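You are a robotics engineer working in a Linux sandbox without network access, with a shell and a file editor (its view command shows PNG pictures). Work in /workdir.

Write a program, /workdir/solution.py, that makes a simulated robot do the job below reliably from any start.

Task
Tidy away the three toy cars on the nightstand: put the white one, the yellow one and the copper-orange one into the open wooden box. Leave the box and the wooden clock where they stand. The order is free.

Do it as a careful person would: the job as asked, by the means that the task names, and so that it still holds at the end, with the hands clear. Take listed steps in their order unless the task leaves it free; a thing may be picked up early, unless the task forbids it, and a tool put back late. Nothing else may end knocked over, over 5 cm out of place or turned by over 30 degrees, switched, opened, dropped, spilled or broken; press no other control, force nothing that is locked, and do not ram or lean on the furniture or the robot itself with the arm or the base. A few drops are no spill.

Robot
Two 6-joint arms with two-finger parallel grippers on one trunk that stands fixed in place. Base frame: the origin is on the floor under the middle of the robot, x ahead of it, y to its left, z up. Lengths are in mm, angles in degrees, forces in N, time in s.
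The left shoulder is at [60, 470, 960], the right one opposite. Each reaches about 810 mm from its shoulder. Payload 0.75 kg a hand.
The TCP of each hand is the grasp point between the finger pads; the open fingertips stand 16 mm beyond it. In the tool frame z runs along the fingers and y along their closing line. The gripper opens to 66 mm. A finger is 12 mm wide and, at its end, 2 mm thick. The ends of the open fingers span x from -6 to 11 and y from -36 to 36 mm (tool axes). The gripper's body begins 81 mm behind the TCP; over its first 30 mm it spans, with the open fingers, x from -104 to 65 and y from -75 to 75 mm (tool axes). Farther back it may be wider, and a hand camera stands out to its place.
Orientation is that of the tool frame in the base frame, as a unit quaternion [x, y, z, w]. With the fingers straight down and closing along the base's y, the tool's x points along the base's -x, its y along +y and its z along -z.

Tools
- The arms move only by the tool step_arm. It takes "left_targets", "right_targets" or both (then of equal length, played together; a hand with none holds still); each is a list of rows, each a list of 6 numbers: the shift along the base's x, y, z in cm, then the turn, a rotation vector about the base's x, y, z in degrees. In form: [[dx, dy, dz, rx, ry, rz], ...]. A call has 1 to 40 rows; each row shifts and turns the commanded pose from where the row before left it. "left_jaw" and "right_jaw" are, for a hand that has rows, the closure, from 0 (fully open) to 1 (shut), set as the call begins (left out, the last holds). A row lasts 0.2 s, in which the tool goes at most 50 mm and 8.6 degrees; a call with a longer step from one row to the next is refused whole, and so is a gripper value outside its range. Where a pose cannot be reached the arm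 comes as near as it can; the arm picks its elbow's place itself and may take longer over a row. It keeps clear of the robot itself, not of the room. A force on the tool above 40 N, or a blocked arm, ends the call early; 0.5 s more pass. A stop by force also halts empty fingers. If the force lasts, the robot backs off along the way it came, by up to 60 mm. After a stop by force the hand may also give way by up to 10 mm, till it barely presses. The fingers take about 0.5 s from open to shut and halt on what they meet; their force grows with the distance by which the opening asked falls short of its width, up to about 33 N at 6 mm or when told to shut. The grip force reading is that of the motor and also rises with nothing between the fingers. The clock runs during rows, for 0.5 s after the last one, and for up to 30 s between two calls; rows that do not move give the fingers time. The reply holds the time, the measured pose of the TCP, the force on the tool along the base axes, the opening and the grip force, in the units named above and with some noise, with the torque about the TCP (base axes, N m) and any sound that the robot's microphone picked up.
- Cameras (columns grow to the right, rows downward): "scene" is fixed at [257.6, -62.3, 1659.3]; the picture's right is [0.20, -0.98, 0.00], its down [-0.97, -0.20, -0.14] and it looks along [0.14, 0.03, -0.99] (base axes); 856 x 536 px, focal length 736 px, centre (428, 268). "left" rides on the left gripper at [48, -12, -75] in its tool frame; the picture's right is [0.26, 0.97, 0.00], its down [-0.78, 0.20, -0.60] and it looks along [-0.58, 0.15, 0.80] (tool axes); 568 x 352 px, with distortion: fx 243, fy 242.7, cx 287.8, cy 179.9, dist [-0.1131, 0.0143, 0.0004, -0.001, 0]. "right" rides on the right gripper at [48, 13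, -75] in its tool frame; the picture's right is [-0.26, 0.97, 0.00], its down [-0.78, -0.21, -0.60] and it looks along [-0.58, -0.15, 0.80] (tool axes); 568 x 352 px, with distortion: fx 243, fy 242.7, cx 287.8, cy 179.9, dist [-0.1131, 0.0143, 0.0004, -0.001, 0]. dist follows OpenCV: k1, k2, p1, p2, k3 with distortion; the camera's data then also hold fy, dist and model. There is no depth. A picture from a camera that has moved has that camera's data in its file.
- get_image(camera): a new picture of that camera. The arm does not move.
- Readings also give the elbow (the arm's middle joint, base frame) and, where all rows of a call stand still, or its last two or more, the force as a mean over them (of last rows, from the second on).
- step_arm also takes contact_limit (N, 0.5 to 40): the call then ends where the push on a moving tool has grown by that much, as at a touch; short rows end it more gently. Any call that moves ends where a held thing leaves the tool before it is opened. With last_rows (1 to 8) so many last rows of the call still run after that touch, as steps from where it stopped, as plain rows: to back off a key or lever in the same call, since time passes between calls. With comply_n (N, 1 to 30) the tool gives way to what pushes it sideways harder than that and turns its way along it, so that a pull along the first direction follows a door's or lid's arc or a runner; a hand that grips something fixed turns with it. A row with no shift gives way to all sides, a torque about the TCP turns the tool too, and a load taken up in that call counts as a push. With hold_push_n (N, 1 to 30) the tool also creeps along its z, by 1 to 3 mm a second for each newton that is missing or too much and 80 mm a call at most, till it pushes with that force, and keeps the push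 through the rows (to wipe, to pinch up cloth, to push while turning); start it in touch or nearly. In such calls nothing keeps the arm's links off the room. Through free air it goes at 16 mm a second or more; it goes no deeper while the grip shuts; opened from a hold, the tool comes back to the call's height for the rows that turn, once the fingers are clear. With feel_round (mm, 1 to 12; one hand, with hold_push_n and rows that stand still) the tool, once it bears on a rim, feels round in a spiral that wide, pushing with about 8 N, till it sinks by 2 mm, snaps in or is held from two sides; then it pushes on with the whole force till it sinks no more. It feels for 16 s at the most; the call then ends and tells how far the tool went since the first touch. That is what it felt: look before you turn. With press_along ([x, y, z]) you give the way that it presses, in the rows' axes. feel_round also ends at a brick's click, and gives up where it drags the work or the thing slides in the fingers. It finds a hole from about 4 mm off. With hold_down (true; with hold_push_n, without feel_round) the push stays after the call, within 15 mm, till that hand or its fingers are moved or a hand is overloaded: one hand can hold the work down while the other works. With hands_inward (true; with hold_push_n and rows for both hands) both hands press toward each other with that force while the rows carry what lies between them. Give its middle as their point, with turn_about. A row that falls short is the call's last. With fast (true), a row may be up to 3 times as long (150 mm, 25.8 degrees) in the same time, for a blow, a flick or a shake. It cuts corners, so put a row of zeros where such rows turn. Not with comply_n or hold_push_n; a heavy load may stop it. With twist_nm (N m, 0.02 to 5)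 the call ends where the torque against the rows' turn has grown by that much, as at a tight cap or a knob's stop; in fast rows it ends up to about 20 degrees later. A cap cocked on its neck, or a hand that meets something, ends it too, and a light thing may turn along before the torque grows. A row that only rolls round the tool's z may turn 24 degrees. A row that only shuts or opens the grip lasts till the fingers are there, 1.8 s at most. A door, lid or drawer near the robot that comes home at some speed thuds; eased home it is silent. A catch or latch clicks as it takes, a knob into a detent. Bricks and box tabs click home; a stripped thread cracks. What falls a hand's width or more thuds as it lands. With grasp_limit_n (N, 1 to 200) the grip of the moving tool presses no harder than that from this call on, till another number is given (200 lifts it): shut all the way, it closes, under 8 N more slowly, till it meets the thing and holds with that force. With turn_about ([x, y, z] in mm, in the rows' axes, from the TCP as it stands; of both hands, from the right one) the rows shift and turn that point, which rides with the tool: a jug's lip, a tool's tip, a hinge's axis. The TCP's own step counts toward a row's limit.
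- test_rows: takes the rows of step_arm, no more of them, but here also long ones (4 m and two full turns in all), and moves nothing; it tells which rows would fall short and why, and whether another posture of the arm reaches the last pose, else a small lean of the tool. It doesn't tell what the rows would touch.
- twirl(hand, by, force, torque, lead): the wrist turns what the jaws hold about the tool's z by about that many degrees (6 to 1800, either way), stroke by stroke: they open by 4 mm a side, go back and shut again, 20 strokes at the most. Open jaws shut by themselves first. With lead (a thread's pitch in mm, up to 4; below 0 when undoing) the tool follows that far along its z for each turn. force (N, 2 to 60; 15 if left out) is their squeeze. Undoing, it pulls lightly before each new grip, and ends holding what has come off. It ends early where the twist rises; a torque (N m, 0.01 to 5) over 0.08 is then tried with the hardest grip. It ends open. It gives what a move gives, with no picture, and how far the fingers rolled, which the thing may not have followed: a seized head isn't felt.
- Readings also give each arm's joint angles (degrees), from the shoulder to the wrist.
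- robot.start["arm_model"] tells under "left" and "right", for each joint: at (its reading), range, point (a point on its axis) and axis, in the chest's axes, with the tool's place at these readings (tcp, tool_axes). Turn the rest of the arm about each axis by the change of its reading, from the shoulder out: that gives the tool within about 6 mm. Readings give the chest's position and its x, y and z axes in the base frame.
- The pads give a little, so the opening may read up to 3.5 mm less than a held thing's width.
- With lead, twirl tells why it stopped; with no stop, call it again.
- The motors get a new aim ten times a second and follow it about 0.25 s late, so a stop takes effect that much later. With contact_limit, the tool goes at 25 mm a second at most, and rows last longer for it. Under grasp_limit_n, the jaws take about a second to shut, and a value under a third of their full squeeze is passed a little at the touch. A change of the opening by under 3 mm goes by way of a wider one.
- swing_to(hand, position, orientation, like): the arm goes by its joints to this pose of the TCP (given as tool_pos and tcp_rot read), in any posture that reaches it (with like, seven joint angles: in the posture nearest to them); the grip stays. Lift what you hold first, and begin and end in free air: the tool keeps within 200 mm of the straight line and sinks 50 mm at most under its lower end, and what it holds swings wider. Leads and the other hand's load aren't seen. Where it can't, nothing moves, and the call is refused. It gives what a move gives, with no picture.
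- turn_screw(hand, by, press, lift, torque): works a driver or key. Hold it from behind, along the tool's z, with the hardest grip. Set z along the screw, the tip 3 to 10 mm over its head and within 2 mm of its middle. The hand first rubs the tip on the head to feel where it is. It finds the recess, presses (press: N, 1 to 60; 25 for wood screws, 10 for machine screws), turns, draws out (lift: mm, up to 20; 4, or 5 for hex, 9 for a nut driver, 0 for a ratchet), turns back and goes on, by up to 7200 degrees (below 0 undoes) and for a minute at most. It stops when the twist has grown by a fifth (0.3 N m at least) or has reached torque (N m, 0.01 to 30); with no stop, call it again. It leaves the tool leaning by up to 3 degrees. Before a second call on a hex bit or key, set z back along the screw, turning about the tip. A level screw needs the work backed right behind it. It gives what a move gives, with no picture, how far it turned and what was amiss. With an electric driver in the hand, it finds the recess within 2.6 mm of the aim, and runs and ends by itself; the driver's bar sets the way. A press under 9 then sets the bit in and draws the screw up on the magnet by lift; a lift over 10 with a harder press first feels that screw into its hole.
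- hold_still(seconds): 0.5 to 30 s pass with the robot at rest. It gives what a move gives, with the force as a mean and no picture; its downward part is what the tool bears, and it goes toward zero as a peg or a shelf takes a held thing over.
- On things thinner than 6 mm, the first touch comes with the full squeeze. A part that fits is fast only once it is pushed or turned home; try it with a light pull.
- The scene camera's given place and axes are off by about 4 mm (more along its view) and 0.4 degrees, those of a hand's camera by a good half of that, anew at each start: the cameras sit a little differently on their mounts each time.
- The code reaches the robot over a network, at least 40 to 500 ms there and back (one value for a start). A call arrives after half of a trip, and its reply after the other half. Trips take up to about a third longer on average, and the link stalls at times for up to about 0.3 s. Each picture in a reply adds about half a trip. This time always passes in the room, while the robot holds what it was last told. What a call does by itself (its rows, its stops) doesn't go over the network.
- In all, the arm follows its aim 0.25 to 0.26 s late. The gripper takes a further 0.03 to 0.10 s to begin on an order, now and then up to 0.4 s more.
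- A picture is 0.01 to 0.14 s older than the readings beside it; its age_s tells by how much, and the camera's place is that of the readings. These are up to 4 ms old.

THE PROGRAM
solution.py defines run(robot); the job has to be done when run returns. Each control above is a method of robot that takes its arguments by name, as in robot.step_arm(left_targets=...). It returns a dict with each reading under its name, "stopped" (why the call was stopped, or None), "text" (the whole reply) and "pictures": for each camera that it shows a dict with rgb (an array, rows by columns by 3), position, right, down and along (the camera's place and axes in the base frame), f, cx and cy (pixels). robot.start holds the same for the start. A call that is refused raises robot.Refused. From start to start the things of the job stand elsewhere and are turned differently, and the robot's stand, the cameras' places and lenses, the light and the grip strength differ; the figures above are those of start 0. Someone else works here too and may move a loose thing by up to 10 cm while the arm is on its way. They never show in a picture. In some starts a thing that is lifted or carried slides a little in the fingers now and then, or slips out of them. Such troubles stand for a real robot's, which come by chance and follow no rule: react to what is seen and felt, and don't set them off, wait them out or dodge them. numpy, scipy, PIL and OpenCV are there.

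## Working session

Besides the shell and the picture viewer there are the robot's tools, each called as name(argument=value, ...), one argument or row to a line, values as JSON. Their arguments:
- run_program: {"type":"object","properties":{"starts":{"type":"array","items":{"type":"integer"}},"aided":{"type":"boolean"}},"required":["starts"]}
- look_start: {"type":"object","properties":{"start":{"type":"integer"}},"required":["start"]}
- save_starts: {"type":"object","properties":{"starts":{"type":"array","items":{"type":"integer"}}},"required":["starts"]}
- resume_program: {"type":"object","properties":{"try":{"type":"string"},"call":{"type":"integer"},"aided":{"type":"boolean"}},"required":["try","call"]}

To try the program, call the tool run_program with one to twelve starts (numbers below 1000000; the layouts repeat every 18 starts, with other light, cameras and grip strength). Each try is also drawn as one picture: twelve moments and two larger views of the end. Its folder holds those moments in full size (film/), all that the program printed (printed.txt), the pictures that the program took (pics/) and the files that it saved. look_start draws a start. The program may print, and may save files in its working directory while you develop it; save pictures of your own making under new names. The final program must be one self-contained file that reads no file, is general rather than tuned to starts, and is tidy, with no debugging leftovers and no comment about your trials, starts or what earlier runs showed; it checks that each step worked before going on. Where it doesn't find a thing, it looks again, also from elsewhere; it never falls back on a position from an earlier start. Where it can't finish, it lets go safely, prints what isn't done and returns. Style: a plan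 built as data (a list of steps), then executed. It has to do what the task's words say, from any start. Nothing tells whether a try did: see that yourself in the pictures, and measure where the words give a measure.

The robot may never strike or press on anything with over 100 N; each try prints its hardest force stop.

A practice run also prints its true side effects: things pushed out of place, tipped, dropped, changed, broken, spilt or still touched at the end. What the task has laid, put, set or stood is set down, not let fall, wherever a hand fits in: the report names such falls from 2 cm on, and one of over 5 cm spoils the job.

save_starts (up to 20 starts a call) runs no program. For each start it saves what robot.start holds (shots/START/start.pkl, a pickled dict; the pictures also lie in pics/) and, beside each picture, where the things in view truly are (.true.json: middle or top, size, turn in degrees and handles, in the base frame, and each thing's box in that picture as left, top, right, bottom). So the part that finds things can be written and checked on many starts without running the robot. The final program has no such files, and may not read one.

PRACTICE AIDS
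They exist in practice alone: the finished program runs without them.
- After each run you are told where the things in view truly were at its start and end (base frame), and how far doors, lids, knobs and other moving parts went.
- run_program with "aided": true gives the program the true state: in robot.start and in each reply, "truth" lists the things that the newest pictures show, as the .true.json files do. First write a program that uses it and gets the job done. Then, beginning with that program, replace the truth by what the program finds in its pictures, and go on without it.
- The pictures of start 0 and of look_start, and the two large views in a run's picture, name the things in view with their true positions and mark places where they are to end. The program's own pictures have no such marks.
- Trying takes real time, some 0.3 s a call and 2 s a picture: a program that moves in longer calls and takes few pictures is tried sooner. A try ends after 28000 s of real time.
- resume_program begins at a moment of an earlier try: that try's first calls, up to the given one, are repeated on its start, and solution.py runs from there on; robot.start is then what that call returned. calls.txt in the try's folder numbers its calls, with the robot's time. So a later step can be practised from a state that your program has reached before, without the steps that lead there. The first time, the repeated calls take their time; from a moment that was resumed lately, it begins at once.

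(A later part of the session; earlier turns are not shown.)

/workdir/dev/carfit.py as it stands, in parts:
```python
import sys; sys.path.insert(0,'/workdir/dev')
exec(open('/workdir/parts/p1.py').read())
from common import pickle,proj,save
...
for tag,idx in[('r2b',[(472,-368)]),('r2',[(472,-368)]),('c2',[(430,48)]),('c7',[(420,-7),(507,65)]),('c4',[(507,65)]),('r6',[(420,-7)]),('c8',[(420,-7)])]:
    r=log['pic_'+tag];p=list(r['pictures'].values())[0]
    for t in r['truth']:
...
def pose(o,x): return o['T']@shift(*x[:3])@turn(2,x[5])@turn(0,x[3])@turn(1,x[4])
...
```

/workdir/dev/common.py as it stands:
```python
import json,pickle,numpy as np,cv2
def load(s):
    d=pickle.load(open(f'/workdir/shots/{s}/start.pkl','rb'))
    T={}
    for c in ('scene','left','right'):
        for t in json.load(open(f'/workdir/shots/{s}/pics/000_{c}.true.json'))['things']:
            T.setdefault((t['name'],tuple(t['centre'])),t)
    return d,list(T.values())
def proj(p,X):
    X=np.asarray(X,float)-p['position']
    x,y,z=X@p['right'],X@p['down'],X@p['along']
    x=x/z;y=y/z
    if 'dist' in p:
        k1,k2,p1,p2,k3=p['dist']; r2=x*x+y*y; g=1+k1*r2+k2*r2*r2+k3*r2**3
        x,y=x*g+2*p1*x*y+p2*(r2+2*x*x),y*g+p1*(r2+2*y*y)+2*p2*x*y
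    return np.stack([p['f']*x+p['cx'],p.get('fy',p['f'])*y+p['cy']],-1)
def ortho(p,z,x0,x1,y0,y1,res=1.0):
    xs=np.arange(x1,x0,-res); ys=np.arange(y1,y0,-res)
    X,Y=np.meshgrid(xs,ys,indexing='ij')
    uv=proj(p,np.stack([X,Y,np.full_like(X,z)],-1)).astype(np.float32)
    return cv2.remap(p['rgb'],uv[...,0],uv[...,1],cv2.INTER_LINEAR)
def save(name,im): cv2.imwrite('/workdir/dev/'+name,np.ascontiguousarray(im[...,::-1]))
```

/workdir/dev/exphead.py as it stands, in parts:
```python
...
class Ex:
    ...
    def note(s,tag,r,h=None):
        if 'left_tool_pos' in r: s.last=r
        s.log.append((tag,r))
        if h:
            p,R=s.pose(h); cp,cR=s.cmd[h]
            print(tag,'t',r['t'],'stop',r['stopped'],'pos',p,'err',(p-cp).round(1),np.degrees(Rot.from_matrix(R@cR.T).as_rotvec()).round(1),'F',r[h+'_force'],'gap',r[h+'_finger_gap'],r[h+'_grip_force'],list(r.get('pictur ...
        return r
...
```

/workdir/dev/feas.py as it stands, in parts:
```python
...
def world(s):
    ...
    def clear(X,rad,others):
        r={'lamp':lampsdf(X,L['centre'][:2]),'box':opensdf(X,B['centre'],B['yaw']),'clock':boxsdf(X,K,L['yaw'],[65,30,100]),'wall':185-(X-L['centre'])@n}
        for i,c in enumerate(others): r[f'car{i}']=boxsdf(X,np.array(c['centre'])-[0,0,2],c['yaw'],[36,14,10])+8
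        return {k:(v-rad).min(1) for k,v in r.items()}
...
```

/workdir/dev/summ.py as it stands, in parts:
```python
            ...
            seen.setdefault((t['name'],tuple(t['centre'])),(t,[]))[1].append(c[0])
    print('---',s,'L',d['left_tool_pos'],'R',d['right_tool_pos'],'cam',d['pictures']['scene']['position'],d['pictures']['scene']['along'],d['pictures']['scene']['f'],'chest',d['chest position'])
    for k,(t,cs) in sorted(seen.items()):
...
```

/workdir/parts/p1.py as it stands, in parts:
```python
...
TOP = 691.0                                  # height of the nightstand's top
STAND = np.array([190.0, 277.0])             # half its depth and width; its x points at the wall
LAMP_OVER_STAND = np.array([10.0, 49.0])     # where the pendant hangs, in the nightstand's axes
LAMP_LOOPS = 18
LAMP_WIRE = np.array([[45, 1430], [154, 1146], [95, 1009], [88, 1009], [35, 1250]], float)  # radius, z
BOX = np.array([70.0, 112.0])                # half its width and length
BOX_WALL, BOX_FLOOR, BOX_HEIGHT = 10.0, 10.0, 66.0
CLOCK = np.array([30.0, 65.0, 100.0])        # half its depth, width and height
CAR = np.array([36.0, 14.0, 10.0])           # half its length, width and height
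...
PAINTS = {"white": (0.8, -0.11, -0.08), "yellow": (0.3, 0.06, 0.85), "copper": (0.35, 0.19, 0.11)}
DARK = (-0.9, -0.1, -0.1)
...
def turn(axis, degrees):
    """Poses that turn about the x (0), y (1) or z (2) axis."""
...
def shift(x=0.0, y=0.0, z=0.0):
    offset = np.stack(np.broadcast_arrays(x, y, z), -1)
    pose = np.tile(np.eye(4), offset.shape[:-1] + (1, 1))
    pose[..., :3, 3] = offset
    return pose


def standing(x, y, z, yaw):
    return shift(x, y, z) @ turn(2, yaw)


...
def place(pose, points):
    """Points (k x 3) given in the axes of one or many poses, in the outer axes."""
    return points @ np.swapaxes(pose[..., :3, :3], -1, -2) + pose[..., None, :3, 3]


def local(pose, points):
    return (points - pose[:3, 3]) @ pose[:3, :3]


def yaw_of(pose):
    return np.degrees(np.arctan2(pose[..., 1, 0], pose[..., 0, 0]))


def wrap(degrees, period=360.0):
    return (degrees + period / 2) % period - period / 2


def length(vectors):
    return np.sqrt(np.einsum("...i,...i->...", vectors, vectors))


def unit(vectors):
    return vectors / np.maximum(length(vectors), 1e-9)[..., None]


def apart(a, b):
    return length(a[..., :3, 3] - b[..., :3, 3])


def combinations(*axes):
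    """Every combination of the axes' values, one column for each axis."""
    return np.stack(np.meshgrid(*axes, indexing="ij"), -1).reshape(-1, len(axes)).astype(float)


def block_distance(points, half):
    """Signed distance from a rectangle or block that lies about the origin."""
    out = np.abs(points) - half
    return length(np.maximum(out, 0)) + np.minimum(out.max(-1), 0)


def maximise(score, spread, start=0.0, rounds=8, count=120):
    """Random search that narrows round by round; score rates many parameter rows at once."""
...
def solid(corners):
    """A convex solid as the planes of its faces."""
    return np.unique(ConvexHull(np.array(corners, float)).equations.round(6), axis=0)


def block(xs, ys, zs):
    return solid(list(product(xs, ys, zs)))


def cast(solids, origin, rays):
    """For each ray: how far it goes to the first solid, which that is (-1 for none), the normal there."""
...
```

View /workdir/dev/z.png

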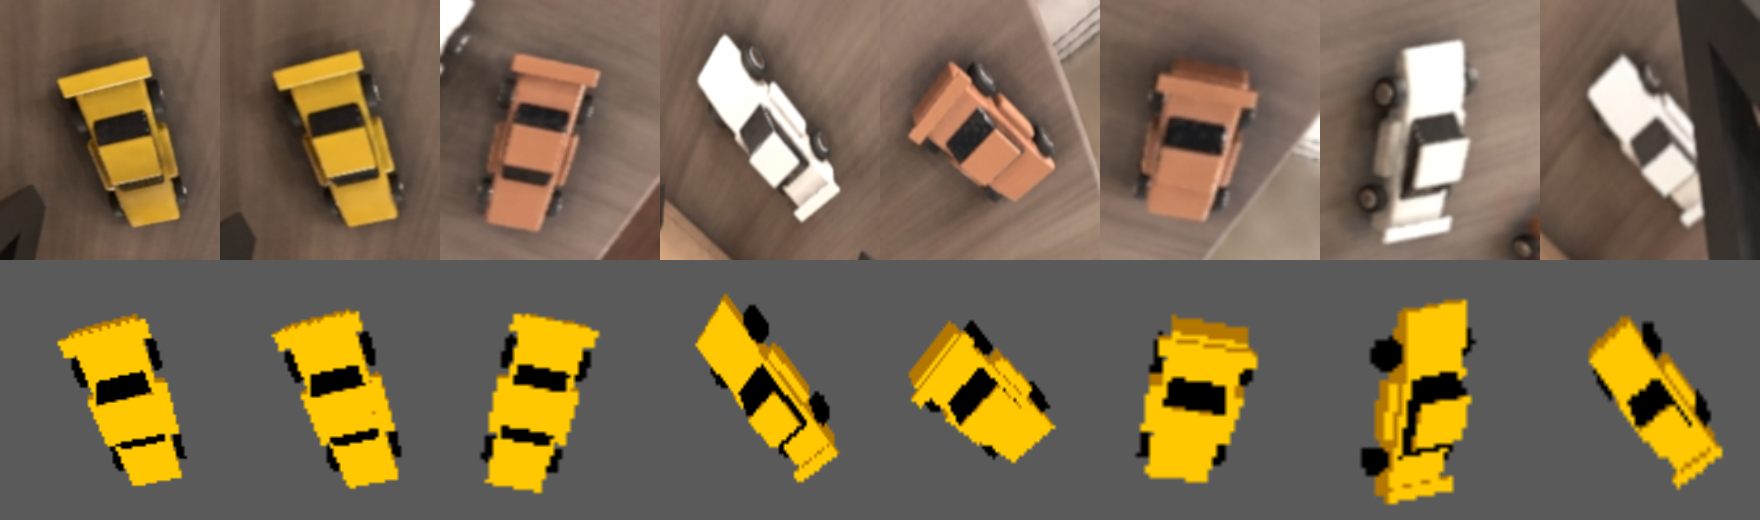

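```bash
cd /workdir; cat > parts/p2.py <<'E'
# ---------------------------------------------------------------- the arms

UPPER_ARM = np.array([59.55, 300.0])
FOREARM, HAND = 300.0, 199.7
FINGER_TIP, OPEN = 16.0, 66.0
FINGERS_DOWN = turn(1, 180)
DESK = (shift(-60, 0, 800), np.array([250.0, 570.0, 36.0]))    # the slab that carries both arms

# Joints: waist, shoulder, elbow, forearm roll, wrist bend, wrist roll. The ranges keep a reserve,
# and keep the wrist bent so that each pose of the tool has one posture.
JOINT_LOW = np.array([-120.0, -60.0, 14.0, -130.0, 14.0, -168.0])
JOINT_HIGH = np.array([120.0, 67.5, 150.0, 130.0, 120.0, 168.0])


def finger_section(z):
    """Half width (tool x) and thickness (tool y) of a finger at this z of the tool."""
    back = FINGER_TIP - z
    return np.minimum(6 + 0.3 * back, 29), np.minimum(2 + 0.37 * back, 27)


def hand_balls(gap):
    """Balls (x, y, z, radius) in the tool's axes that fill the gripper; the fingers come first."""
    balls = []
    for side, z in product((-1, 1), (13, 4, -8, -22, -40, -60)):
        width, thick = finger_section(z)
        radius = max(thick / 2, 2.5)
        balls += [(edge * (width - radius), side * (gap + thick) / 2, z, radius) for edge in (-1, 1)]
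    balls += [(edge * x, y, -95, 18) for edge in (-1, 1) for x, y in ((9, -58), (17, -21), (17, 21), (9, 58))]
    balls += [(53, 13, -81, 12), (53, -13, -81, 12), (-81, 0, -104, 31), (-46, 0, -110, 18)]
    balls += [(0, 0, -128, 29), (0, 0, -165, 29)]
    return np.array(balls, float)


FINGER_BALLS = 24
FOREARM_BALLS = np.array([(0, 7, 0, 25), (0, -7, 0, 25), (-35, 13, 0, 26), (-35, -13, 0, 26), (-75, 20, 0, 26),
                          (-75, -20, 0, 26), (-125, 0, 0, 29), (-170, 0, 0, 27), (-215, 0, 0, 28),
                          (-260, 0, 0, 36), (-300, 0, 0, 48)], float)


class Arm:
    """The kinematics of one arm. Joint angles count as the right arm's do, also for the left one."""

    def __init__(self, name, start):
        self.name = name
        self.shoulder = np.add(start["arm_model"][name]["point"][1], start["chest position"])

    def links(self, joints):
        """The poses of the forearm's end and of the tool."""
        waist, lift, elbow, roll, bend, spin = np.moveaxis(joints, -1, 0)
        upper = standing(*self.shoulder, waist) @ turn(1, lift) @ shift(UPPER_ARM[0], 0, UPPER_ARM[1])
        forearm = upper @ turn(1, elbow - 90) @ turn(0, roll) @ shift(FOREARM)
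        return forearm, forearm @ turn(1, bend) @ turn(0, spin) @ (shift(HAND) @ turn(1, 90))

    def tool(self, joints):
        return self.links(joints)[1]

    def joints(self, tool):
        """The joint angles for poses of the tool; a pose beyond reach gets a stretched elbow."""
        along = tool[..., :3, 2]
        x, y, z = np.moveaxis(tool[..., :3, 3] - HAND * along - self.shoulder, -1, 0)
        out, upper = np.hypot(x, y), np.hypot(*UPPER_ARM)
        span = np.hypot(out, z)
        opening = np.arccos(np.clip((upper ** 2 + span ** 2 - FOREARM ** 2) / (2 * upper * span), -1, 1))
        rise = np.arctan2(z, out) + opening
        waist = np.degrees(np.arctan2(y, x))
        lift = np.degrees(np.arctan2(UPPER_ARM[1], UPPER_ARM[0]) - rise)
        droop = np.degrees(np.arctan2(upper * np.sin(rise) - z, out - upper * np.cos(rise)))
        wrist = np.swapaxes(turn(2, waist) @ turn(1, droop), -1, -2) @ tool @ turn(1, -90)
        roll = np.degrees(np.arctan2(wrist[..., 1, 0], -wrist[..., 2, 0]))
        bend = np.degrees(np.arccos(np.clip(wrist[..., 0, 0], -1, 1)))
        spin = np.degrees(np.arctan2(wrist[..., 0, 1], wrist[..., 0, 2]))
        return np.stack([waist, lift, droop + 90 - lift, roll, bend, spin], -1)

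    def balls(self, joints, gap):
        """Middles and radii of the balls that fill the hand and the forearm."""
        forearm, tool = self.links(joints)
        hand = hand_balls(gap)
        middles = np.concatenate([place(tool, hand[:, :3]), place(forearm, FOREARM_BALLS[:, :3])], -2)
        return middles, np.concatenate([hand[:, 3], FOREARM_BALLS[:, 3]])


def joint_room(joints):
    """How far the joints are inside their ranges."""
    return np.minimum(joints - JOINT_LOW, JOINT_HIGH - joints).min(-1)


E
cat > parts/p3.py <<'E'
# ---------------------------------------------------------------- pictures

CHANNEL_WEIGHT = np.array([1.0, 4.0, 2.5], np.float32)


def blurred(image, sigma):
    return cv2.GaussianBlur(image, (0, 0), sigma)


class View:
    """One picture with its camera, and a mask of the pixels that nothing near the lens covers."""

    def __init__(self, picture):
        self.pose = np.eye(4)
        self.pose[:3] = np.column_stack([picture[key] for key in ("right", "down", "along", "position")])
        self.focal = np.array([picture["f"], picture.get("fy", picture["f"])])
        self.centre = np.array([picture["cx"], picture["cy"]])
        self.dist = np.array(picture.get("dist", np.zeros(5)), float)
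        red, green, blue = np.moveaxis(np.log(picture["rgb"].astype(np.float32) + 8), -1, 0)
        self.colour = np.dstack([(red + green + blue) / 3, red - green, green - blue])
        self.clear = np.ones(red.shape, np.float32)
        self.wood = None
        self.edge_maps = {}

    @property
    def eye(self):
        return self.pose[:3, 3]

    def pixels(self, points):
        seen = local(self.pose, points).astype(np.float32)
        depth = np.maximum(seen[..., 2], 1)
        x, y = np.clip(seen[..., 0] / depth, -3, 3), np.clip(seen[..., 1] / depth, -3, 3)
        if self.dist.any():
            k1, k2, p1, p2, k3 = self.dist.tolist()
            r2 = x * x + y * y
            gain = 1 + r2 * (k1 + r2 * (k2 + r2 * k3))
            x, y = (x * gain + 2 * p1 * x * y + p2 * (r2 + 2 * x * x),
                    y * gain + 2 * p2 * x * y + p1 * (r2 + 2 * y * y))
        return (np.stack([x, y], -1) * self.focal + self.centre).astype(np.float32)

    def scale(self, point):
        """Pixels for one mm at this point."""
        return self.focal[0] / max(local(self.pose, point)[2], 20)

    @staticmethod
    def read(image, pixels):
        """The image at these pixels; zero outside it."""
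        flat = pixels.reshape(-1, 2)
        padded = np.zeros((-(-len(flat) // 1024) * 1024, 2), np.float32)
        padded[:len(flat)] = flat
        values = cv2.remap(image, padded.reshape(-1, 1024, 2), None, cv2.INTER_LINEAR)
        return values.reshape(len(padded), -1)[:len(flat)].reshape(pixels.shape[:-1] + image.shape[2:])

    def cover(self, points):
        """Mask what the convex hull of these points hides."""
        cv2.fillConvexPoly(self.clear, cv2.convexHull(self.pixels(points).round().astype(np.int32)), 0)
        self.edge_maps.clear()

    def cover_balls(self, middles, radii):
        corners = unit(combinations([-1, 0, 1], [-1, 0, 1], [-1, 0, 1]))
        for middle, radius in zip(middles, radii):
            if local(self.pose, middle)[2] > radius:
                self.cover(middle + radius * corners)

    def edges(self, blur):
        """The direction of the edges about each pixel, as a vector at twice their angle."""
        if not self.edge_maps:
            smooth = blurred(self.colour, 0.9) * CHANNEL_WEIGHT
            across, down = (cv2.Sobel(smooth, cv2.CV_32F, *order, scale=1 / 8) for order in ((1, 0), (0, 1)))
            power = (across ** 2 + down ** 2).sum(-1)
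            doubled = np.dstack([(down ** 2 - across ** 2).sum(-1), -2 * (across * down).sum(-1)])
            weight = self.clear / (np.sqrt(power) + 1e-6) / (np.sqrt(power) + 0.05)
            self.edge_maps[0] = doubled * weight[..., None]
        if blur not in self.edge_maps:
            self.edge_maps[blur] = blurred(self.edge_maps[0], blur) - blurred(self.edge_maps[0], 3 * blur + 5)
        return self.edge_maps[blur]

    def edge_fit(self, poses, strokes, blur):
        """For each pose, how well the short strokes (k x 2 x 3) of a model lie on edges of the picture."""
        edges, scores = self.edges(round(max(blur, 0.6), 1)), []
        for some in np.array_split(poses, 1 + len(poses) * len(strokes) // 100000):
            ends = self.pixels(place(some, strokes.reshape(-1, 3))).reshape(len(some), -1, 2, 2)
            found = self.read(edges, (ends[:, :, 0] + ends[:, :, 1]) / 2)
            u, v = np.moveaxis(ends[:, :, 1] - ends[:, :, 0], -1, 0)
            agree = (found[..., 0] * (u * u - v * v) + found[..., 1] * 2 * u * v) / (u * u + v * v + 1e-9)
            scores.append(agree.mean(1))
        return np.concatenate(scores)


def strokes_along(corners, spacing, closed=True):
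    """Cut a line through these corners into strokes."""
    corners = np.array(corners, float)
    strokes = []
    for a, b in list(zip(corners, np.roll(corners, -1, 0)))[:None if closed else -1]:
        marks = np.linspace(a, b, max(round(length(b - a) / spacing), 1) + 1)
        strokes.append(np.stack([marks[:-1], marks[1:]], 1))
    return np.concatenate(strokes)


def rectangle(half, z):
    return np.array([(sx * half[0], sy * half[1], z) for sx, sy in ((1, 1), (-1, 1), (-1, -1), (1, -1))], float)


def block_strokes(half, low, high, spacing):
    rings = rectangle(half, low), rectangle(half, high)
    return np.concatenate([strokes_along(ring, spacing) for ring in rings]
                          + [strokes_along(pair, spacing, False) for pair in zip(*rings)])


def in_sight(view, pose, strokes, solids):
    """The strokes that the thing's own solids do not hide."""
    eye = local(pose, view.eye)
    rays = strokes.mean(1) - eye
    return strokes[cast(solids, eye, unit(rays))[0] > length(rays) - 2]


def lamp_strokes(spacing):
    wire = np.column_stack([LAMP_WIRE[:, 0], np.zeros(len(LAMP_WIRE)), LAMP_WIRE[:, 1]])
    loop = strokes_along(wire, spacing, False).reshape(-1, 3)
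    return place(turn(2, np.arange(LAMP_LOOPS) * 360 / LAMP_LOOPS), loop).reshape(-1, 2, 3)


E
cat > dev/lib.py <<'E'
import glob,sys,time
for _f in sorted(glob.glob('/workdir/parts/p*.py')): exec(compile(open(_f).read(),_f,'exec'))
from common import load,save,pickle
def draw(im,view,pose,strokes,col,k=1):
    U=(view.pixels(place(pose,strokes.reshape(-1,3))).reshape(-1,2,2)+.5)*k-.5
    for a,b in (U*16).astype(int): cv2.line(im,tuple(a.tolist()),tuple(b.tolist()),col,1,cv2.LINE_AA,4)
E
cat > dev/lampfit2.py <<'E'
from lib import *
V=[]
for s in [1,3,4,7,8,14,17,18,25,26,30,33,35]:
    d,T=load(s); v=View(d['pictures']['scene']); L=[t for t in T if 'pend' in t['name']][0]
    V.append([v,standing(*L['centre'][:2],0,L['yaw']+90),np.zeros(4),d])
def P(b,X): return b@standing(X[:,0],X[:,1],X[:,3],X[:,2])
W0=LAMP_WIRE.copy()
for it in range(3):
    S=lamp_strokes(25)
    for e in V:
        e[2],sc=maximise(lambda X:e[0].edge_fit(P(e[1],X),S,[3,2,2][it])-1e-5*X[:,3]**2,[5,5,2,3],start=e[2] if it else np.array([0,0,-4,0]))
        if it==2: print(e[2].round(1),round(sc,3))
    def sc(X):
        out=[]
        for x in X:
            LAMP_WIRE[:]=x.reshape(-1,2); S=lamp_strokes(15); out.append(sum(e[0].edge_fit(P(e[1],e[2][None]),S,2)[0] for e in V))
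        return np.array(out)
    b,s=maximise(sc,[5,12,2,4,3,3,3,3,6,15],start=LAMP_WIRE.ravel().copy(),rounds=7,count=80); LAMP_WIRE[:]=b.reshape(-1,2); print(LAMP_WIRE.round().tolist(),s/len(V))
ims=[]
for e in (V[2],V[3]):
    im=e[3]['pictures']['scene']['rgb'].copy(); draw(im,e[0],P(e[1],e[2][None])[0],lamp_strokes(25),(0,255,0)); ims.append(im)
save('z.png',np.hstack(ims))
a=Arm('left',d);q=np.delete(d['left_joint angles'],2)*[-1,1,1,-1,1,-1];print(a.tool(q)[:3,3],d['left_tool_pos'],a.joints(a.tool(q))-q)
E
cd dev; time python3 lampfit2.py
```

```text
[[55.0, 1396.0], [155.0, 1150.0], [96.0, 1010.0], [84.0, 1019.0], [40.0, 1210.0]] 0.21021582
[[65.0, 1375.0], [155.0, 1150.0], [95.0, 1009.0], [86.0, 1021.0], [54.0, 1144.0]] 0.22941239
[ 3.9  6.9 -4.6 -3.3] 0.296
[ 2.8 -7.1 -4.8 -5.9] 0.184
[ 0.6  2.2 -4.2 -7.8] 0.264
[-3.2  3.8 -4.  -5.6] 0.248
[ 1.3  2.4 -4.3  1.1] 0.207
[ 3.1 -0.6 -4.3 -2.1] 0.213
[-1.5  1.2 -4.3 -5.2] 0.243
[ 8.3 -0.7 -4.6 -5.1] 0.207
[ 3.1  9.4 -4.4  0.7] 0.217
[ -0.3  -2.2  -4.2 -16.1] 0.258
[17.2  5.2 -4.3  0.9] 0.24
[-7.5  1.8 -4.2 -3.5] 0.21
[-0.7  8.3 -3.9 -1.8] 0.23
[[71.0, 1359.0], [155.0, 1152.0], [97.0, 1008.0], [86.0, 1022.0], [61.0, 1115.0]] 0.24025196
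[ 289.12557411   30.14596551 1070.70247062] [288.8, 30.1, 1071.3] [-7.10542736e-15  7.10542736e-15 -2.13162821e-14 -1.91109373e-16
  1.42108547e-14  0.00000000e+00]
real	0m30.198s
user	0m28.580s
sys	0m1.002s
```

View /workdir/dev/z.png

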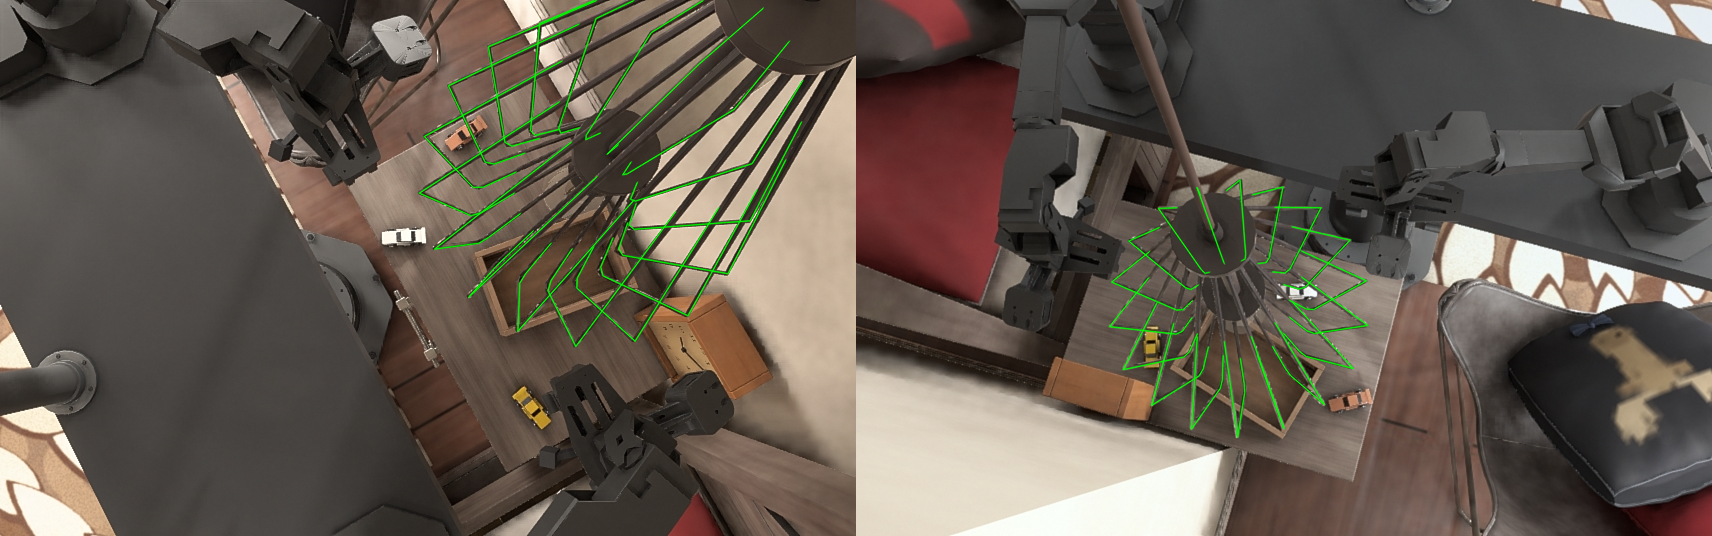

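```bash
cd /workdir; python3 - <<'E'
import re
s=open('parts/p1.py').read()
s=s.replace("LAMP_WIRE = np.array([[45, 1430], [154, 1146], [95, 1009], [88, 1009], [35, 1250]], float)  # radius, z",
"LAMP_WIRE = np.array([[35, 1448], [155, 1150], [96, 1009], [86, 1021], [35, 1213]], float)  # radius, z")
open('parts/p1.py','w').write(s)
E
cat > parts/p4.py <<'E'
# ---------------------------------------------------------------- finding the things

def car_solids():
    """The painted and the dark parts of a car, about its middle, nose along x."""
    side = [(-36, -4.5), (36, -4.5), (36, 0.5), (12, 3), (-36, 3)]
    painted = [solid([(x, y, z) for x, z in side for y in (-10.5, 10.5)]),
               block((-11.5, 11.5), (-14, 14), (-4.5, 0.5)),
               block((-12.5, 4.5), (-9, 9), (9, 10)),
               block((-36, -30), (-13, 13), (5.5, 7))]
    tyre = [(6 * np.cos(a), 6 * np.sin(a) - 4) for a in np.arange(8) * np.pi / 4]
    dark = [solid(list(product((-18.5, 12.5), (-8, 8), [3])) + list(product((-12.5, 4.5), (-8.5, 8.5), [9.2])))]
    dark += [solid([(axle + x, y, z) for x, z in tyre for y in ys]) for axle in (-21, 21) for ys in ((11, 14), (-14, -11))]
    return painted, dark


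CAR_PAINTED, CAR_DARK = car_solids()
BOX_INSIDE = BOX - BOX_WALL
BOX_SOLIDS = ([block((side * BOX_INSIDE[0], side * BOX[0]), (-BOX[1], BOX[1]), (0, BOX_HEIGHT)) for side in (-1, 1)]
              + [block((-BOX[0], BOX[0]), (side * BOX_INSIDE[1], side * BOX[1]), (0, BOX_HEIGHT)) for side in (-1, 1)]
              + [block((-BOX[0], BOX[0]), (-BOX[1], BOX[1]), (0, BOX_FLOOR))])
BOX_STROKES = np.concatenate([block_strokes(BOX, 0, BOX_HEIGHT, 7), block_strokes(BOX_INSIDE, BOX_FLOOR, BOX_HEIGHT, 7)])
CLOCK_CORNERS = combinations(*[(-half, half) for half in CLOCK])


@dataclass
class World:
    """Where the things are. A thing that has not been found is None; such a car is left out."""
    lamp: np.ndarray
    stand: np.ndarray
    box: np.ndarray = None
    clock: np.ndarray = None
    cars: dict = field(default_factory=dict)

    def in_box(self, points):
        if self.box is None:
            return np.zeros(points.shape[:-1], bool)
        return block_distance(local(self.box, points)[..., :2], BOX_INSIDE) < 0

    def ground(self, points):
        """The height of what a car at these points would stand on."""
        return TOP + BOX_FLOOR * self.in_box(points)

    def on_stand(self, step, rim):
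        """A grid of points on the nightstand, which reaches beyond its edges by rim."""
        flat = combinations(*[np.arange(-half - rim, half + rim, step) for half in STAND], [0])
        return place(self.stand, flat)


def best_of(poses, scores, count, spacing):
    """The best poses, no two of them within spacing of each other."""
    scores, chosen = scores.copy(), []
    while len(chosen) < count and scores.max() > -np.inf:
        chosen.append(poses[scores.argmax()])
        scores[apart(poses, chosen[-1]) < spacing] = -np.inf
    return chosen


def nudged(pose, rows):
    """The pose shifted along the base's x, y, z and turned about the upright by each row."""
    return shift(*(pose[:3, 3] + rows[:, :3]).T) @ turn(2, rows[:, 3]) @ shift(*-pose[:3, 3]) @ pose


def settle(view, pose, strokes, spread, blurs):
    """Fit a standing thing's strokes to the edges near this pose; blurs are in mm."""
    for blur in blurs:
        pixels = blur * view.scale(pose[:3, 3])
        row, score = maximise(lambda rows: view.edge_fit(nudged(pose, rows), strokes, pixels), spread, rounds=6)
        pose, spread = nudged(pose, row[None])[0], np.multiply(spread, 0.4)
    return pose, score


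def find_room(view):
    """The pendant by its wires and the nightstand below it by its outline."""
    x, y, phase = combinations(np.arange(250, 760, 9), np.arange(-450, 450, 9), np.arange(0, 360 / LAMP_LOOPS, 2.5)).T
    poses = standing(x, y, 0, phase)
    lower = lamp_strokes(110)
    lower = lower[(lower[:, :, 1:].min(1)[:, 1] < 1300) & (length(lower[:, 1] - lower[:, 0]) > 30)]
    outline = strokes_along(rectangle(STAND, 0), 12)
    found = []
    for lamp in best_of(poses, view.edge_fit(poses, lower, 4.0), 5, 25):
        lamp, lamp_score = settle(view, lamp, lamp_strokes(25), [5, 5, 0.1, 1.5], (3.5, 2.5))
        yaw, dx, dy = combinations(np.arange(-80, 80, 1.5), np.arange(-16, 17, 4), np.arange(-16, 17, 4)).T
        stands = standing(lamp[0, 3] + dx, lamp[1, 3] + dy, TOP, yaw) @ shift(*-LAMP_OVER_STAND)
        stand = stands[view.edge_fit(stands, outline, 2.5).argmax()]
        stand, stand_score = settle(view, stand, outline, [2, 2, 0.1, 0.6], (2.0,))
        found.append((lamp_score + 0.5 * stand_score, lamp_score, stand_score, lamp, stand))
    _, lamp_score, stand_score, lamp, stand = max(found, key=lambda entry: entry[0])
    return World(lamp, stand), lamp_score, stand_score


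def cover_lamp(view, lamp):
    for ends in place(lamp, lamp_strokes(80).reshape(-1, 3)).reshape(-1, 2, 3):
        if local(view.pose, ends)[:, 2].min() > 30:
            a, b = (view.pixels(ends) * 16).round().astype(int).tolist()
            cv2.line(view.clear, a, b, 0, max(round(5 * view.scale(ends[0])), 1), shift=4)
    ring = place(turn(2, np.arange(0, 360, 20)), np.array([[37.0, 0, 0]]))[:, 0]
    for low, high in ((1170, 1245), (1435, 1460)):
        hub = place(lamp, np.vstack([ring + [0, 0, low], ring + [0, 0, high]]))
        if local(view.pose, hub)[:, 2].min() > 30:
            view.cover(hub)
    view.edge_maps.clear()


def cover_fingers(view, tool, gap):
    for side, heights in product((-1, 1), ((FINGER_TIP + 2, -40), (-40, -54, -66))):
        corners = [(edge * (width + 1.5), side * (gap / 2 + y), z) for z in heights
                   for width, thick in [finger_section(z)] for edge in (-1, 1) for y in (-2, thick + 3)]
        view.cover(place(tool, np.array(corners)))


def wood_colour(view, world):
    """The colour of the nightstand's top in this picture, or None if too little of it shows."""
    points = world.on_stand(8, -15)
    if world.box is not None:
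        eye = local(world.box, view.eye)
        points = points[cast(BOX_SOLIDS, eye, unit(local(world.box, points) - eye))[1] < 0]
    pixels = view.pixels(points)
    pixels = pixels[view.read(view.clear, pixels) > 0.99]
    return np.median(view.read(view.colour, pixels), 0) if len(pixels) > 150 else None


def likeness(view, colour, tolerance):
    """For each pixel, from 0 to 1, how near its hue is to this colour's."""
    offset = (blurred(view.colour, 1.0)[..., 1:] - view.wood[1:] - colour) / tolerance
    return np.exp(-0.5 * (offset ** 2).sum(-1)).astype(np.float32)


def filling(view, image, poses, inside, outside):
    """For each pose, how much more the image holds at the inside points than at the outside ones."""
    image = np.dstack([image * view.clear, view.clear])

    def share(points):
        sums = view.read(image, view.pixels(place(poses, points))).sum(1)
        return sums[:, 0] / (sums[:, 1] + 0.15 * len(points))

    return share(inside) - share(outside)


def find_box(view, world):
    """The box anywhere on the nightstand, by its rim and its brown inside; with a score."""
    x, y, _ = world.on_stand(9, -45).T
    poses = standing(x[:, None], y[:, None], TOP, np.arange(0, 180, 6)).reshape(-1, 4, 4)
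    brown = likeness(view, (0.10, 0.12), (0.05, 0.06))
    inside = combinations(np.linspace(-55, 55, 4), np.linspace(-97, 97, 6), [BOX_HEIGHT])
    outside = strokes_along(rectangle(BOX + 25, BOX_HEIGHT / 2), 40)[:, 0]
    fill = filling(view, brown, poses, inside, outside)
    poses, fill = poses[fill > 0.4 * fill.max()], fill[fill > 0.4 * fill.max()]
    if not len(poses):
        return None, 0.0
    rim = strokes_along(rectangle(BOX - BOX_WALL / 2, BOX_HEIGHT), 16)
    found = []
    for pose in best_of(poses, view.edge_fit(poses, rim, 6 * view.scale(world.stand[:3, 3])) + 0.2 * fill, 4, 14):
        pose, score = settle(view, pose, in_sight(view, pose, BOX_STROKES, BOX_SOLIDS), [5, 5, 0.1, 3], (3.0, 1.5))
        found.append((pose, score + 0.2 * filling(view, brown, pose[None], inside, outside)[0]))
    return max(found, key=lambda entry: entry[1])


def find_clock(view, world):
    """The clock anywhere on the nightstand, by its orange case and its edges; with a score."""
    x, y, _ = world.on_stand(7, -15).T
    poses = standing(x[:, None], y[:, None], TOP + CLOCK[2], yaw_of(world.stand) + np.arange(-30, 31, 15))
    poses = poses.reshape(-1, 4, 4)
    orange = likeness(view, (0.22, 0.25), (0.06, 0.09))
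    inside = combinations(np.linspace(-24, 24, 4), np.linspace(-58, 58, 7), [CLOCK[2]])
    outside = strokes_along(rectangle(CLOCK[:2] + 14, CLOCK[2]), 20)[:, 0]
    fill = filling(view, orange, poses, inside, outside)
    case = [solid(CLOCK_CORNERS)]
    strokes = block_strokes(CLOCK[:2], -CLOCK[2], CLOCK[2], 8)
    found = []
    for pose in best_of(poses, fill, 5, 18):
        pose, score = settle(view, pose, in_sight(view, pose, strokes, case), [9, 9, 0.1, 5], (5.0, 2.0))
        found.append((pose, score + 0.4 * filling(view, orange, pose[None], inside, outside)[0]))
    return max(found, key=lambda entry: entry[1])


class CarImage:
    """What a car of one colour looks like from a view's camera, as points that ride with the car."""

    def __init__(self, view, pose, name, box, step):
        eye = local(pose, view.eye)
        across = unit(np.cross(eye, [1.0, 0.1, 0.0]))
        grid = combinations(*[np.arange(-48, 48, step)] * 2)
        rays = unit(grid @ np.array([across, np.cross(unit(eye), across)]) - eye)
        reach, around, _ = cast([block(*[(-half - rim, half + rim) for half, rim in zip(CAR, (7, 6, 3))])], eye, rays)
        rays = rays[around == 0]
        reach, part, normal = cast(CAR_PAINTED + CAR_DARK, eye, rays)
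        self.painted = (part >= 0) & (part < len(CAR_PAINTED))
        nearest = np.clip(-(eye[1:] @ rays[:, 1:].T) / (rays[:, 1:] ** 2).sum(1), length(eye) - 30, length(eye) + 30)
        self.points = eye + rays * np.where(part >= 0, reach, nearest)[:, None]
        colours = np.where(self.painted[:, None], PAINTS[name], np.where(part[:, None] >= 0, DARK, 0.0))
        colours[:, 0] -= 0.25 * self.painted * (1 - normal @ pose[2, :3])
        self.colours = (colours * CHANNEL_WEIGHT).astype(np.float32)
        self.open = np.ones(len(rays), np.float32)
        if box is not None:
            eye = local(box, view.eye)
            lines = local(box, place(pose, self.points)) - eye
            self.open[cast(BOX_SOLIDS[:4], eye, unit(lines))[0] < length(lines) - 8] = 0
        self.view = view

    def match(self, poses, image):
        """The correlation with the picture for each pose; it counts for less where little of the car shows."""
        seen = self.view.read(image, self.view.pixels(place(poses, self.points)))
        weight = seen[..., 3] * self.open
        total = weight.sum(1, keepdims=True) + 1e-6
        weighted = seen[..., :3] * weight[..., None]
        seen_mean, own_mean = weighted.sum(1) / total, weight @ self.colours / total
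        common = np.einsum("nkc,kc->n", weighted, self.colours) / total[:, 0] - (seen_mean * own_mean).sum(1)
        seen_spread = np.einsum("nkc,nkc->n", weighted, seen[..., :3]) / total[:, 0] - (seen_mean ** 2).sum(1)
        own_spread = weight @ (self.colours ** 2).sum(1) / total[:, 0] - (own_mean ** 2).sum(1)
        shown = weight @ self.painted / max(self.painted.sum(), 1)
        return common / np.sqrt((seen_spread + 0.02) * (own_spread + 1e-3)) * np.minimum(shown / 0.6, 1) ** 0.5

    def paint(self, pose):
        """The name of the paint that the picture shows on a car at this pose."""
        pixels = self.view.pixels(place(pose, self.points[self.painted & (self.open > 0)]))
        colours = self.view.read(self.view.colour, pixels)[self.view.read(self.view.clear, pixels) > 0.9]
        if len(colours) < 10:
            return None
        colour = np.median(colours, 0) - self.view.wood
        return min(PAINTS, key=lambda name: length((colour - PAINTS[name]) * (0.3, 4.0, 1.3)))


def car_picture(view, point, blur):
    """The picture as CarImage.match takes it, blurred by so many mm at this point."""
    sigma = max(blur * view.scale(point), 0.4)
    clear = view.clear[..., None]
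    colour = blurred((view.colour - view.wood) * CHANNEL_WEIGHT * clear, sigma)
    return np.dstack([colour / (blurred(view.clear, sigma)[..., None] + 1e-3), clear]).astype(np.float32)


def settle_car(view, pose, name, box, spread, blurs):
    """Fit a car near this pose; returns its pose and score, the score being zero for another paint."""
    for blur in blurs:
        look = CarImage(view, pose, name, box, max(1.3, blur))
        image = car_picture(view, pose[:3, 3], 0.7 * blur)
        row, score = maximise(lambda rows: look.match(nudged(pose, rows), image), spread, rounds=6, count=96)
        pose, spread = nudged(pose, row[None])[0], np.multiply(spread, 0.5)
    return pose, score * (look.paint(pose) == name)


def lying(points, yaw, roll, world):
    """The poses of a car that rests at these points, on its wheels, a side or its roof."""
    height = CAR[1] if roll % 180 else CAR[2]
    return standing(points[..., 0], points[..., 1], world.ground(points) + height, yaw) @ turn(0, roll)


def find_car(view, world, name, points, rolls=(0,)):
    """Search among these points for the car of this colour; returns its pose and a score."""
    points = lying(points, 0, 0, world)[:, :3, 3]
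    paint = PAINTS[name] * CHANNEL_WEIGHT
    image = car_picture(view, points.mean(0), 1.8)
    tint = np.dstack([np.clip(image[..., :3] @ paint / (paint @ paint), 0, 1.2) * view.clear, view.clear])

    def mean_about(radii):
        ring = place(turn(2, np.arange(0, 360, 30)), np.array([(radius, 0.0, 0.0) for radius in radii]))
        sums = view.read(tint, view.pixels(points[:, None] + ring.reshape(-1, 3))).sum(1)
        return sums[:, 0] / (sums[:, 1] + 2)

    found = []
    offsets = combinations(np.arange(-15, 16, 5), np.arange(-15, 16, 5), [0])
    for spot in best_of(shift(*points.T), mean_about((4, 11, 20, 28)) - mean_about((42, 48)), 7, 35):
        for yaw, roll in product(np.arange(0, 360, 22.5), rolls):
            poses = lying(spot[:3, 3] + offsets, yaw, roll, world)
            scores = CarImage(view, poses[len(poses) // 2], name, world.box, 3.2).match(poses, image)
            found.append((scores.max(), poses[scores.argmax()]))
    found.sort(key=lambda entry: -entry[0])
    fits = [settle_car(view, pose, name, world.box, [3, 3, 0.1, 7], (2.5, 1.0)) for _, pose in found[:4]]
    return max(fits, key=lambda entry: entry[1])


E
cat > dev/tscene.py <<'E'
from lib import *
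import os
def J(d,h): return np.delete(d[h+'_joint angles'],2)*([-1,1,1,-1,1,-1] if h=='left' else 1)
def one(s):
    d,T=load(s); v=View(d['pictures']['scene']); g=lambda n:[t for t in T if n in t['name']]
    for h in('left','right'): v.cover_balls(*Arm(h,d).balls(J(d,h),66))
    t0=time.time(); w,ls,ss=find_room(v); L=g('pend')[0]; t1=time.time()
    St=standing(*L['centre'][:2],0,L['yaw']+90)@shift(-10,-49)
    e=lambda P,c,yaw,per:f"{np.hypot(*(P[:2,3]-c[:2])):3.0f}/{wrap(yaw_of(P)-yaw,per):4.0f}"
    out=f"{s:3d} lamp {ls:.2f} {e(w.lamp,L['centre'],L['yaw']+85.7,20)} stand {ss:.2f} {e(w.stand,St[:3,3],yaw_of(St),360)}"
    cover_lamp(v,w.lamp); v.wood=wood_colour(v,w); b,sc=find_box(v,w); B=g('box')[0]; out+=f" box {sc:.2f} {e(b,B['centre'],B['yaw'],180)}"; w.box=b; v.wood=wood_colour(v,w)
    k,sc=find_clock(v,w); K=g('clock'); out+=f" clock {sc:.2f} "+(e(k,K[0]['centre'],K[0]['yaw']+90,180) if K else str(local(w.stand,k[:3,3])[:2].round().astype(int)))
    t2=time.time(); im=d['pictures']['scene']['rgb'].copy()
    if sc>.3: v.cover(place(k,CLOCK_CORNERS))
    for n in PAINTS:
        c,sc=find_car(v,w,n,w.on_stand(5,0)); C=min(g('toy'),key=lambda t:np.hypot(*(c[:2,3]-t['centre'][:2])))
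        out+=f" {n[0]} {sc:.2f} {e(c,C['centre'],C['yaw'],360)}"; draw(im,v,c,strokes_along(rectangle(CAR+3,0),99),(255,0,0))
    im[v.clear==0]//=2
    draw(im,v,w.stand,strokes_along(rectangle(STAND,0),99),(0,255,0));draw(im,v,b,BOX_STROKES,(0,255,255));draw(im,v,k,block_strokes(CLOCK[:2],-100,100,99),(255,0,255))
    os.makedirs('/workdir/dev/out',exist_ok=True); save(f'out/{s}.png',im)
    return out+f" t {t1-t0:.0f} {t2-t1:.0f} {time.time()-t2:.0f}"
if __name__=='__main__':
    from multiprocessing import Pool
    cv2.setNumThreads(1)
    for o in Pool(2).imap(one,[int(a) for a in sys.argv[1:]] or range(36)): print(o,flush=True)
E
cd dev; export OMP_NUM_THREADS=1 OPENBLAS_NUM_THREADS=1; time python3 tscene.py
```

```text
  0 lamp 0.15   3/  -0 stand 0.17   4/   0 box 0.29   6/  -0 clock 0.47 [  90 -197] w 0.74   7/   0 y 0.71   5/   0 c 0.60   6/   0 t 5 3 12
  1 lamp 0.28   7/   0 stand 0.25  10/  -1 box 0.32  10/  -1 clock 0.70 [ 157 -165] w 0.75  12/   0 y 0.66   9/   2 c 0.48  13/   0 t 8 2 11
  2 lamp 0.15   6/  -1 stand 0.22   2/  -1 box 0.24   7/  -0 clock 0.36   9/   0 w 0.74   3/  -1 y 0.60  10/   1 c 0.58   4/  -1 t 5 3 10
  3 lamp 0.14   8/  -0 stand 0.25  10/  -0 box 0.42   8/  -0 clock 0.56  10/  -0 w 0.75   9/  -1 y 0.72   9/   1 c 0.67   9/  -0 t 6 3 11
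  4 lamp 0.21   3/  -0 stand 0.25   8/   0 box 0.28   7/  -0 clock 0.45   9/  -0 w 0.72   6/  -1 y 0.68  10/  -1 c 0.55   5/   0 t 7 3 10
  5 lamp 0.11   7/  -0 stand 0.14   2/   0 box 0.29   7/  -1 clock 0.30   9/   1 w 0.76   4/  -0 y 0.70   9/  -1 c 0.52   8/  -0 t 6 3 10
  6 lamp 0.13   5/   0 stand 0.21  13/   0 box 0.28   8/   0 clock 0.52 [ 148 -132] w 0.70   7/  -0 y 0.69   8/   0 c 0.57   7/   1 t 6 3 10
  7 lamp 0.23   3/   0 stand 0.31   7/   0 box 0.31   8/   1 clock 0.69   7/   0 w 0.68   6/  -3 y 0.61   6/  -3 c 0.57   8/   1 t 6 2 10
  8 lamp 0.17   3/  -0 stand 0.23   1/   0 box 0.38   2/   1 clock 0.51   2/   0 w 0.72   2/   1 y 0.74   1/   0 c 0.59   2/   0 t 6 3 12
  9 lamp 0.19   6/  -0 stand 0.26   7/  -0 box 0.28   5/  -1 clock 0.12 [100 -76] w 0.81   5/  -0 y 0.69   8/  -4 c 0.68   6/   0 t 5 3 9
 10 lamp 0.18   6/  -0 stand 0.24  12/   0 box 0.37   9/  -0 clock 0.24  12/   1 w 0.77   8/   0 y 0.66  13/   4 c 0.44  15/   7 t 5 3 11
 11 lamp 0.17   3/   0 stand 0.20   2/  -1 box 0.38   5/  -1 clock 0.39   5/  -1 w 0.84   5/  -0 y 0.72   5/   1 c 0.64   4/  -1 t 5 2 10
 12 lamp 0.17   6/   0 stand 0.25   7/   1 box 0.31   7/   0 clock 0.50   8/   1 w 0.68   7/   0 y 0.70   7/  -1 c 0.57   6/   1 t 6 3 10
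 13 lamp 0.17   7/   1 stand 0.24   9/   0 box 0.35   9/   0 clock 0.27   7/  -1 w 0.66   9/   1 y 0.72   9/  -0 c 0.54  10/  -0 t 6 3 12
 14 lamp 0.17   4/   0 stand 0.15   3/  -0 box 0.30   3/  -0 clock 0.60   3/   0 w 0.67   4/  -1 y 0.75   4/   0 c 0.56   2/  -1 t 6 3 9
 15 lamp 0.19   5/  -0 stand 0.30   8/  -0 box 0.33   8/  -0 clock 0.53   6/  -0 w 0.67   9/   0 y 0.72   8/   3 c 0.61   9/   1 t 6 3 9
 16 lamp 0.13   9/   0 stand 0.24  11/  -0 box 0.40   8/   0 clock 0.22   9/   0 w 0.72  10/  -0 y 0.72  10/   1 c 0.55   9/   1 t 5 2 11
 17 lamp 0.19   5/   0 stand 0.22   3/   0 box 0.41   6/   0 clock 0.26  10/   1 w 0.71   7/  -0 y 0.78   7/  -0 c 0.57   6/  -1 t 5 2 10
 18 lamp 0.20   7/  -0 stand 0.26  12/  -0 box 0.34   8/  -0 clock 0.74 [  87 -194] w 0.31 218/ 108 y 0.67   9/   0 c 0.57  10/   3 t 5 2 11
 19 lamp 0.21   7/   0 stand 0.19   5/  -0 box 0.38   6/  -1 clock 0.55   9/  -0 w 0.34  16/ 170 y 0.62   7/  -0 c 0.50   6/  -0 t 6 2 10
 20 lamp 0.16   2/  -0 stand 0.22   8/  -0 box 0.20   4/  -0 clock 0.27   7/   2 w 0.73   6/   0 y 0.74   6/   0 c 0.29  41/ -70 t 5 2 11
 21 lamp 0.14   6/  -1 stand 0.21   7/  -1 box 0.40  10/  -0 clock 0.16 291/  -4 w 0.73   8/  -1 y 0.71  12/  -0 c 0.53   8/  -0 t 6 2 10
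 22 lamp 0.13   9/   0 stand 0.15  15/   0 box 0.35  15/   0 clock 0.41  17/   0 w 0.68  12/   0 y 0.76  13/  -0 c 0.50  14/  -2 t 6 2 11
 23 lamp 0.10  13/   0 stand 0.23  17/   0 box 0.43  14/   0 clock 0.32  16/ -29 w 0.67  15/   1 y 0.67  15/   1 c 0.44  15/   5 t 6 2 11
 24 lamp 0.21   4/  -0 stand 0.25  10/   0 box 0.30   8/   0 clock 0.21 [ 165 -166] w 0.71   8/  -0 y 0.48  19/-151 c 0.50   7/  -1 t 6 2 10
 25 lamp 0.18   9/  -0 stand 0.27  15/   0 box 0.19  16/   1 clock 0.25  12/   2 w 0.58  14/  -0 y 0.54  13/  -7 c 0.47  15/  -0 t 6 3 10
 26 lamp 0.18   4/   0 stand 0.14   5/   1 box 0.30   5/   0 clock 0.21   9/  -1 w 0.42  19/-157 y 0.41   8/   2 c 0.56   8/   1 t 6 3 11
 27 lamp 0.13   4/   1 stand 0.23   6/   0 box 0.35   3/  -0 clock 0.70 [ 106 -192] w 0.69   4/   1 y 0.77   5/  -0 c 0.70   5/   1 t 6 3 10
 28 lamp 0.15   4/   0 stand 0.23   5/  -0 box 0.39   8/   0 clock 0.35   7/  -0 w 0.41  37/ 178 y 0.70   9/   1 c 0.49   8/  -0 t 6 3 13
 29 lamp 0.20   7/   0 stand 0.14   3/   0 box 0.19   6/  -1 clock 0.27   5/   1 w 0.74   6/  -0 y 0.62  10/  -2 c 0.27 157/ -61 t 8 3 12
 30 lamp 0.21  18/  -0 stand 0.26  20/  -0 box 0.35  20/   1 clock 0.58  20/  -1 w 0.74  19/   0 y 0.64  20/   5 c 0.54  21/   1 t 6 3 9
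 31 lamp 0.14   4/   0 stand 0.12  78/  78 box 0.28   3/   0 clock 0.23 [-182 -157] w 0.65   2/   1 y 0.00 202/ 108 c 0.48   3/  -0 t 6 2 9
 32 lamp 0.13   6/  -0 stand 0.18   8/  -0 box 0.45   9/  -0 clock 0.36   9/  -0 w 0.72   8/   0 y 0.73  12/  -0 c 0.59   9/  -1 t 6 3 11
 33 lamp 0.20   9/  -0 stand 0.28  11/  -0 box 0.42  12/  -0 clock 0.50  17/   1 w 0.70  14/   0 y 0.76  15/   0 c 0.52  15/   1 t 5 2 12
 34 lamp 0.17   5/  -0 stand 0.21   6/  -0 box 0.27   5/  -0 clock 0.72 [ 112 -192] w 0.60   7/  -0 y 0.70   5/  -1 c 0.54   6/  -5 t 6 3 12
 35 lamp 0.23   9/   1 stand 0.30  13/   8 box 0.22  14/  -0 clock 0.59 [ 100 -196] w 0.73   9/  -0 y 0.59   5/   0 c 0.38   9/   1 t 7 3 10
real	5m47.337s
user	10m55.102s
sys	0m8.360s
```

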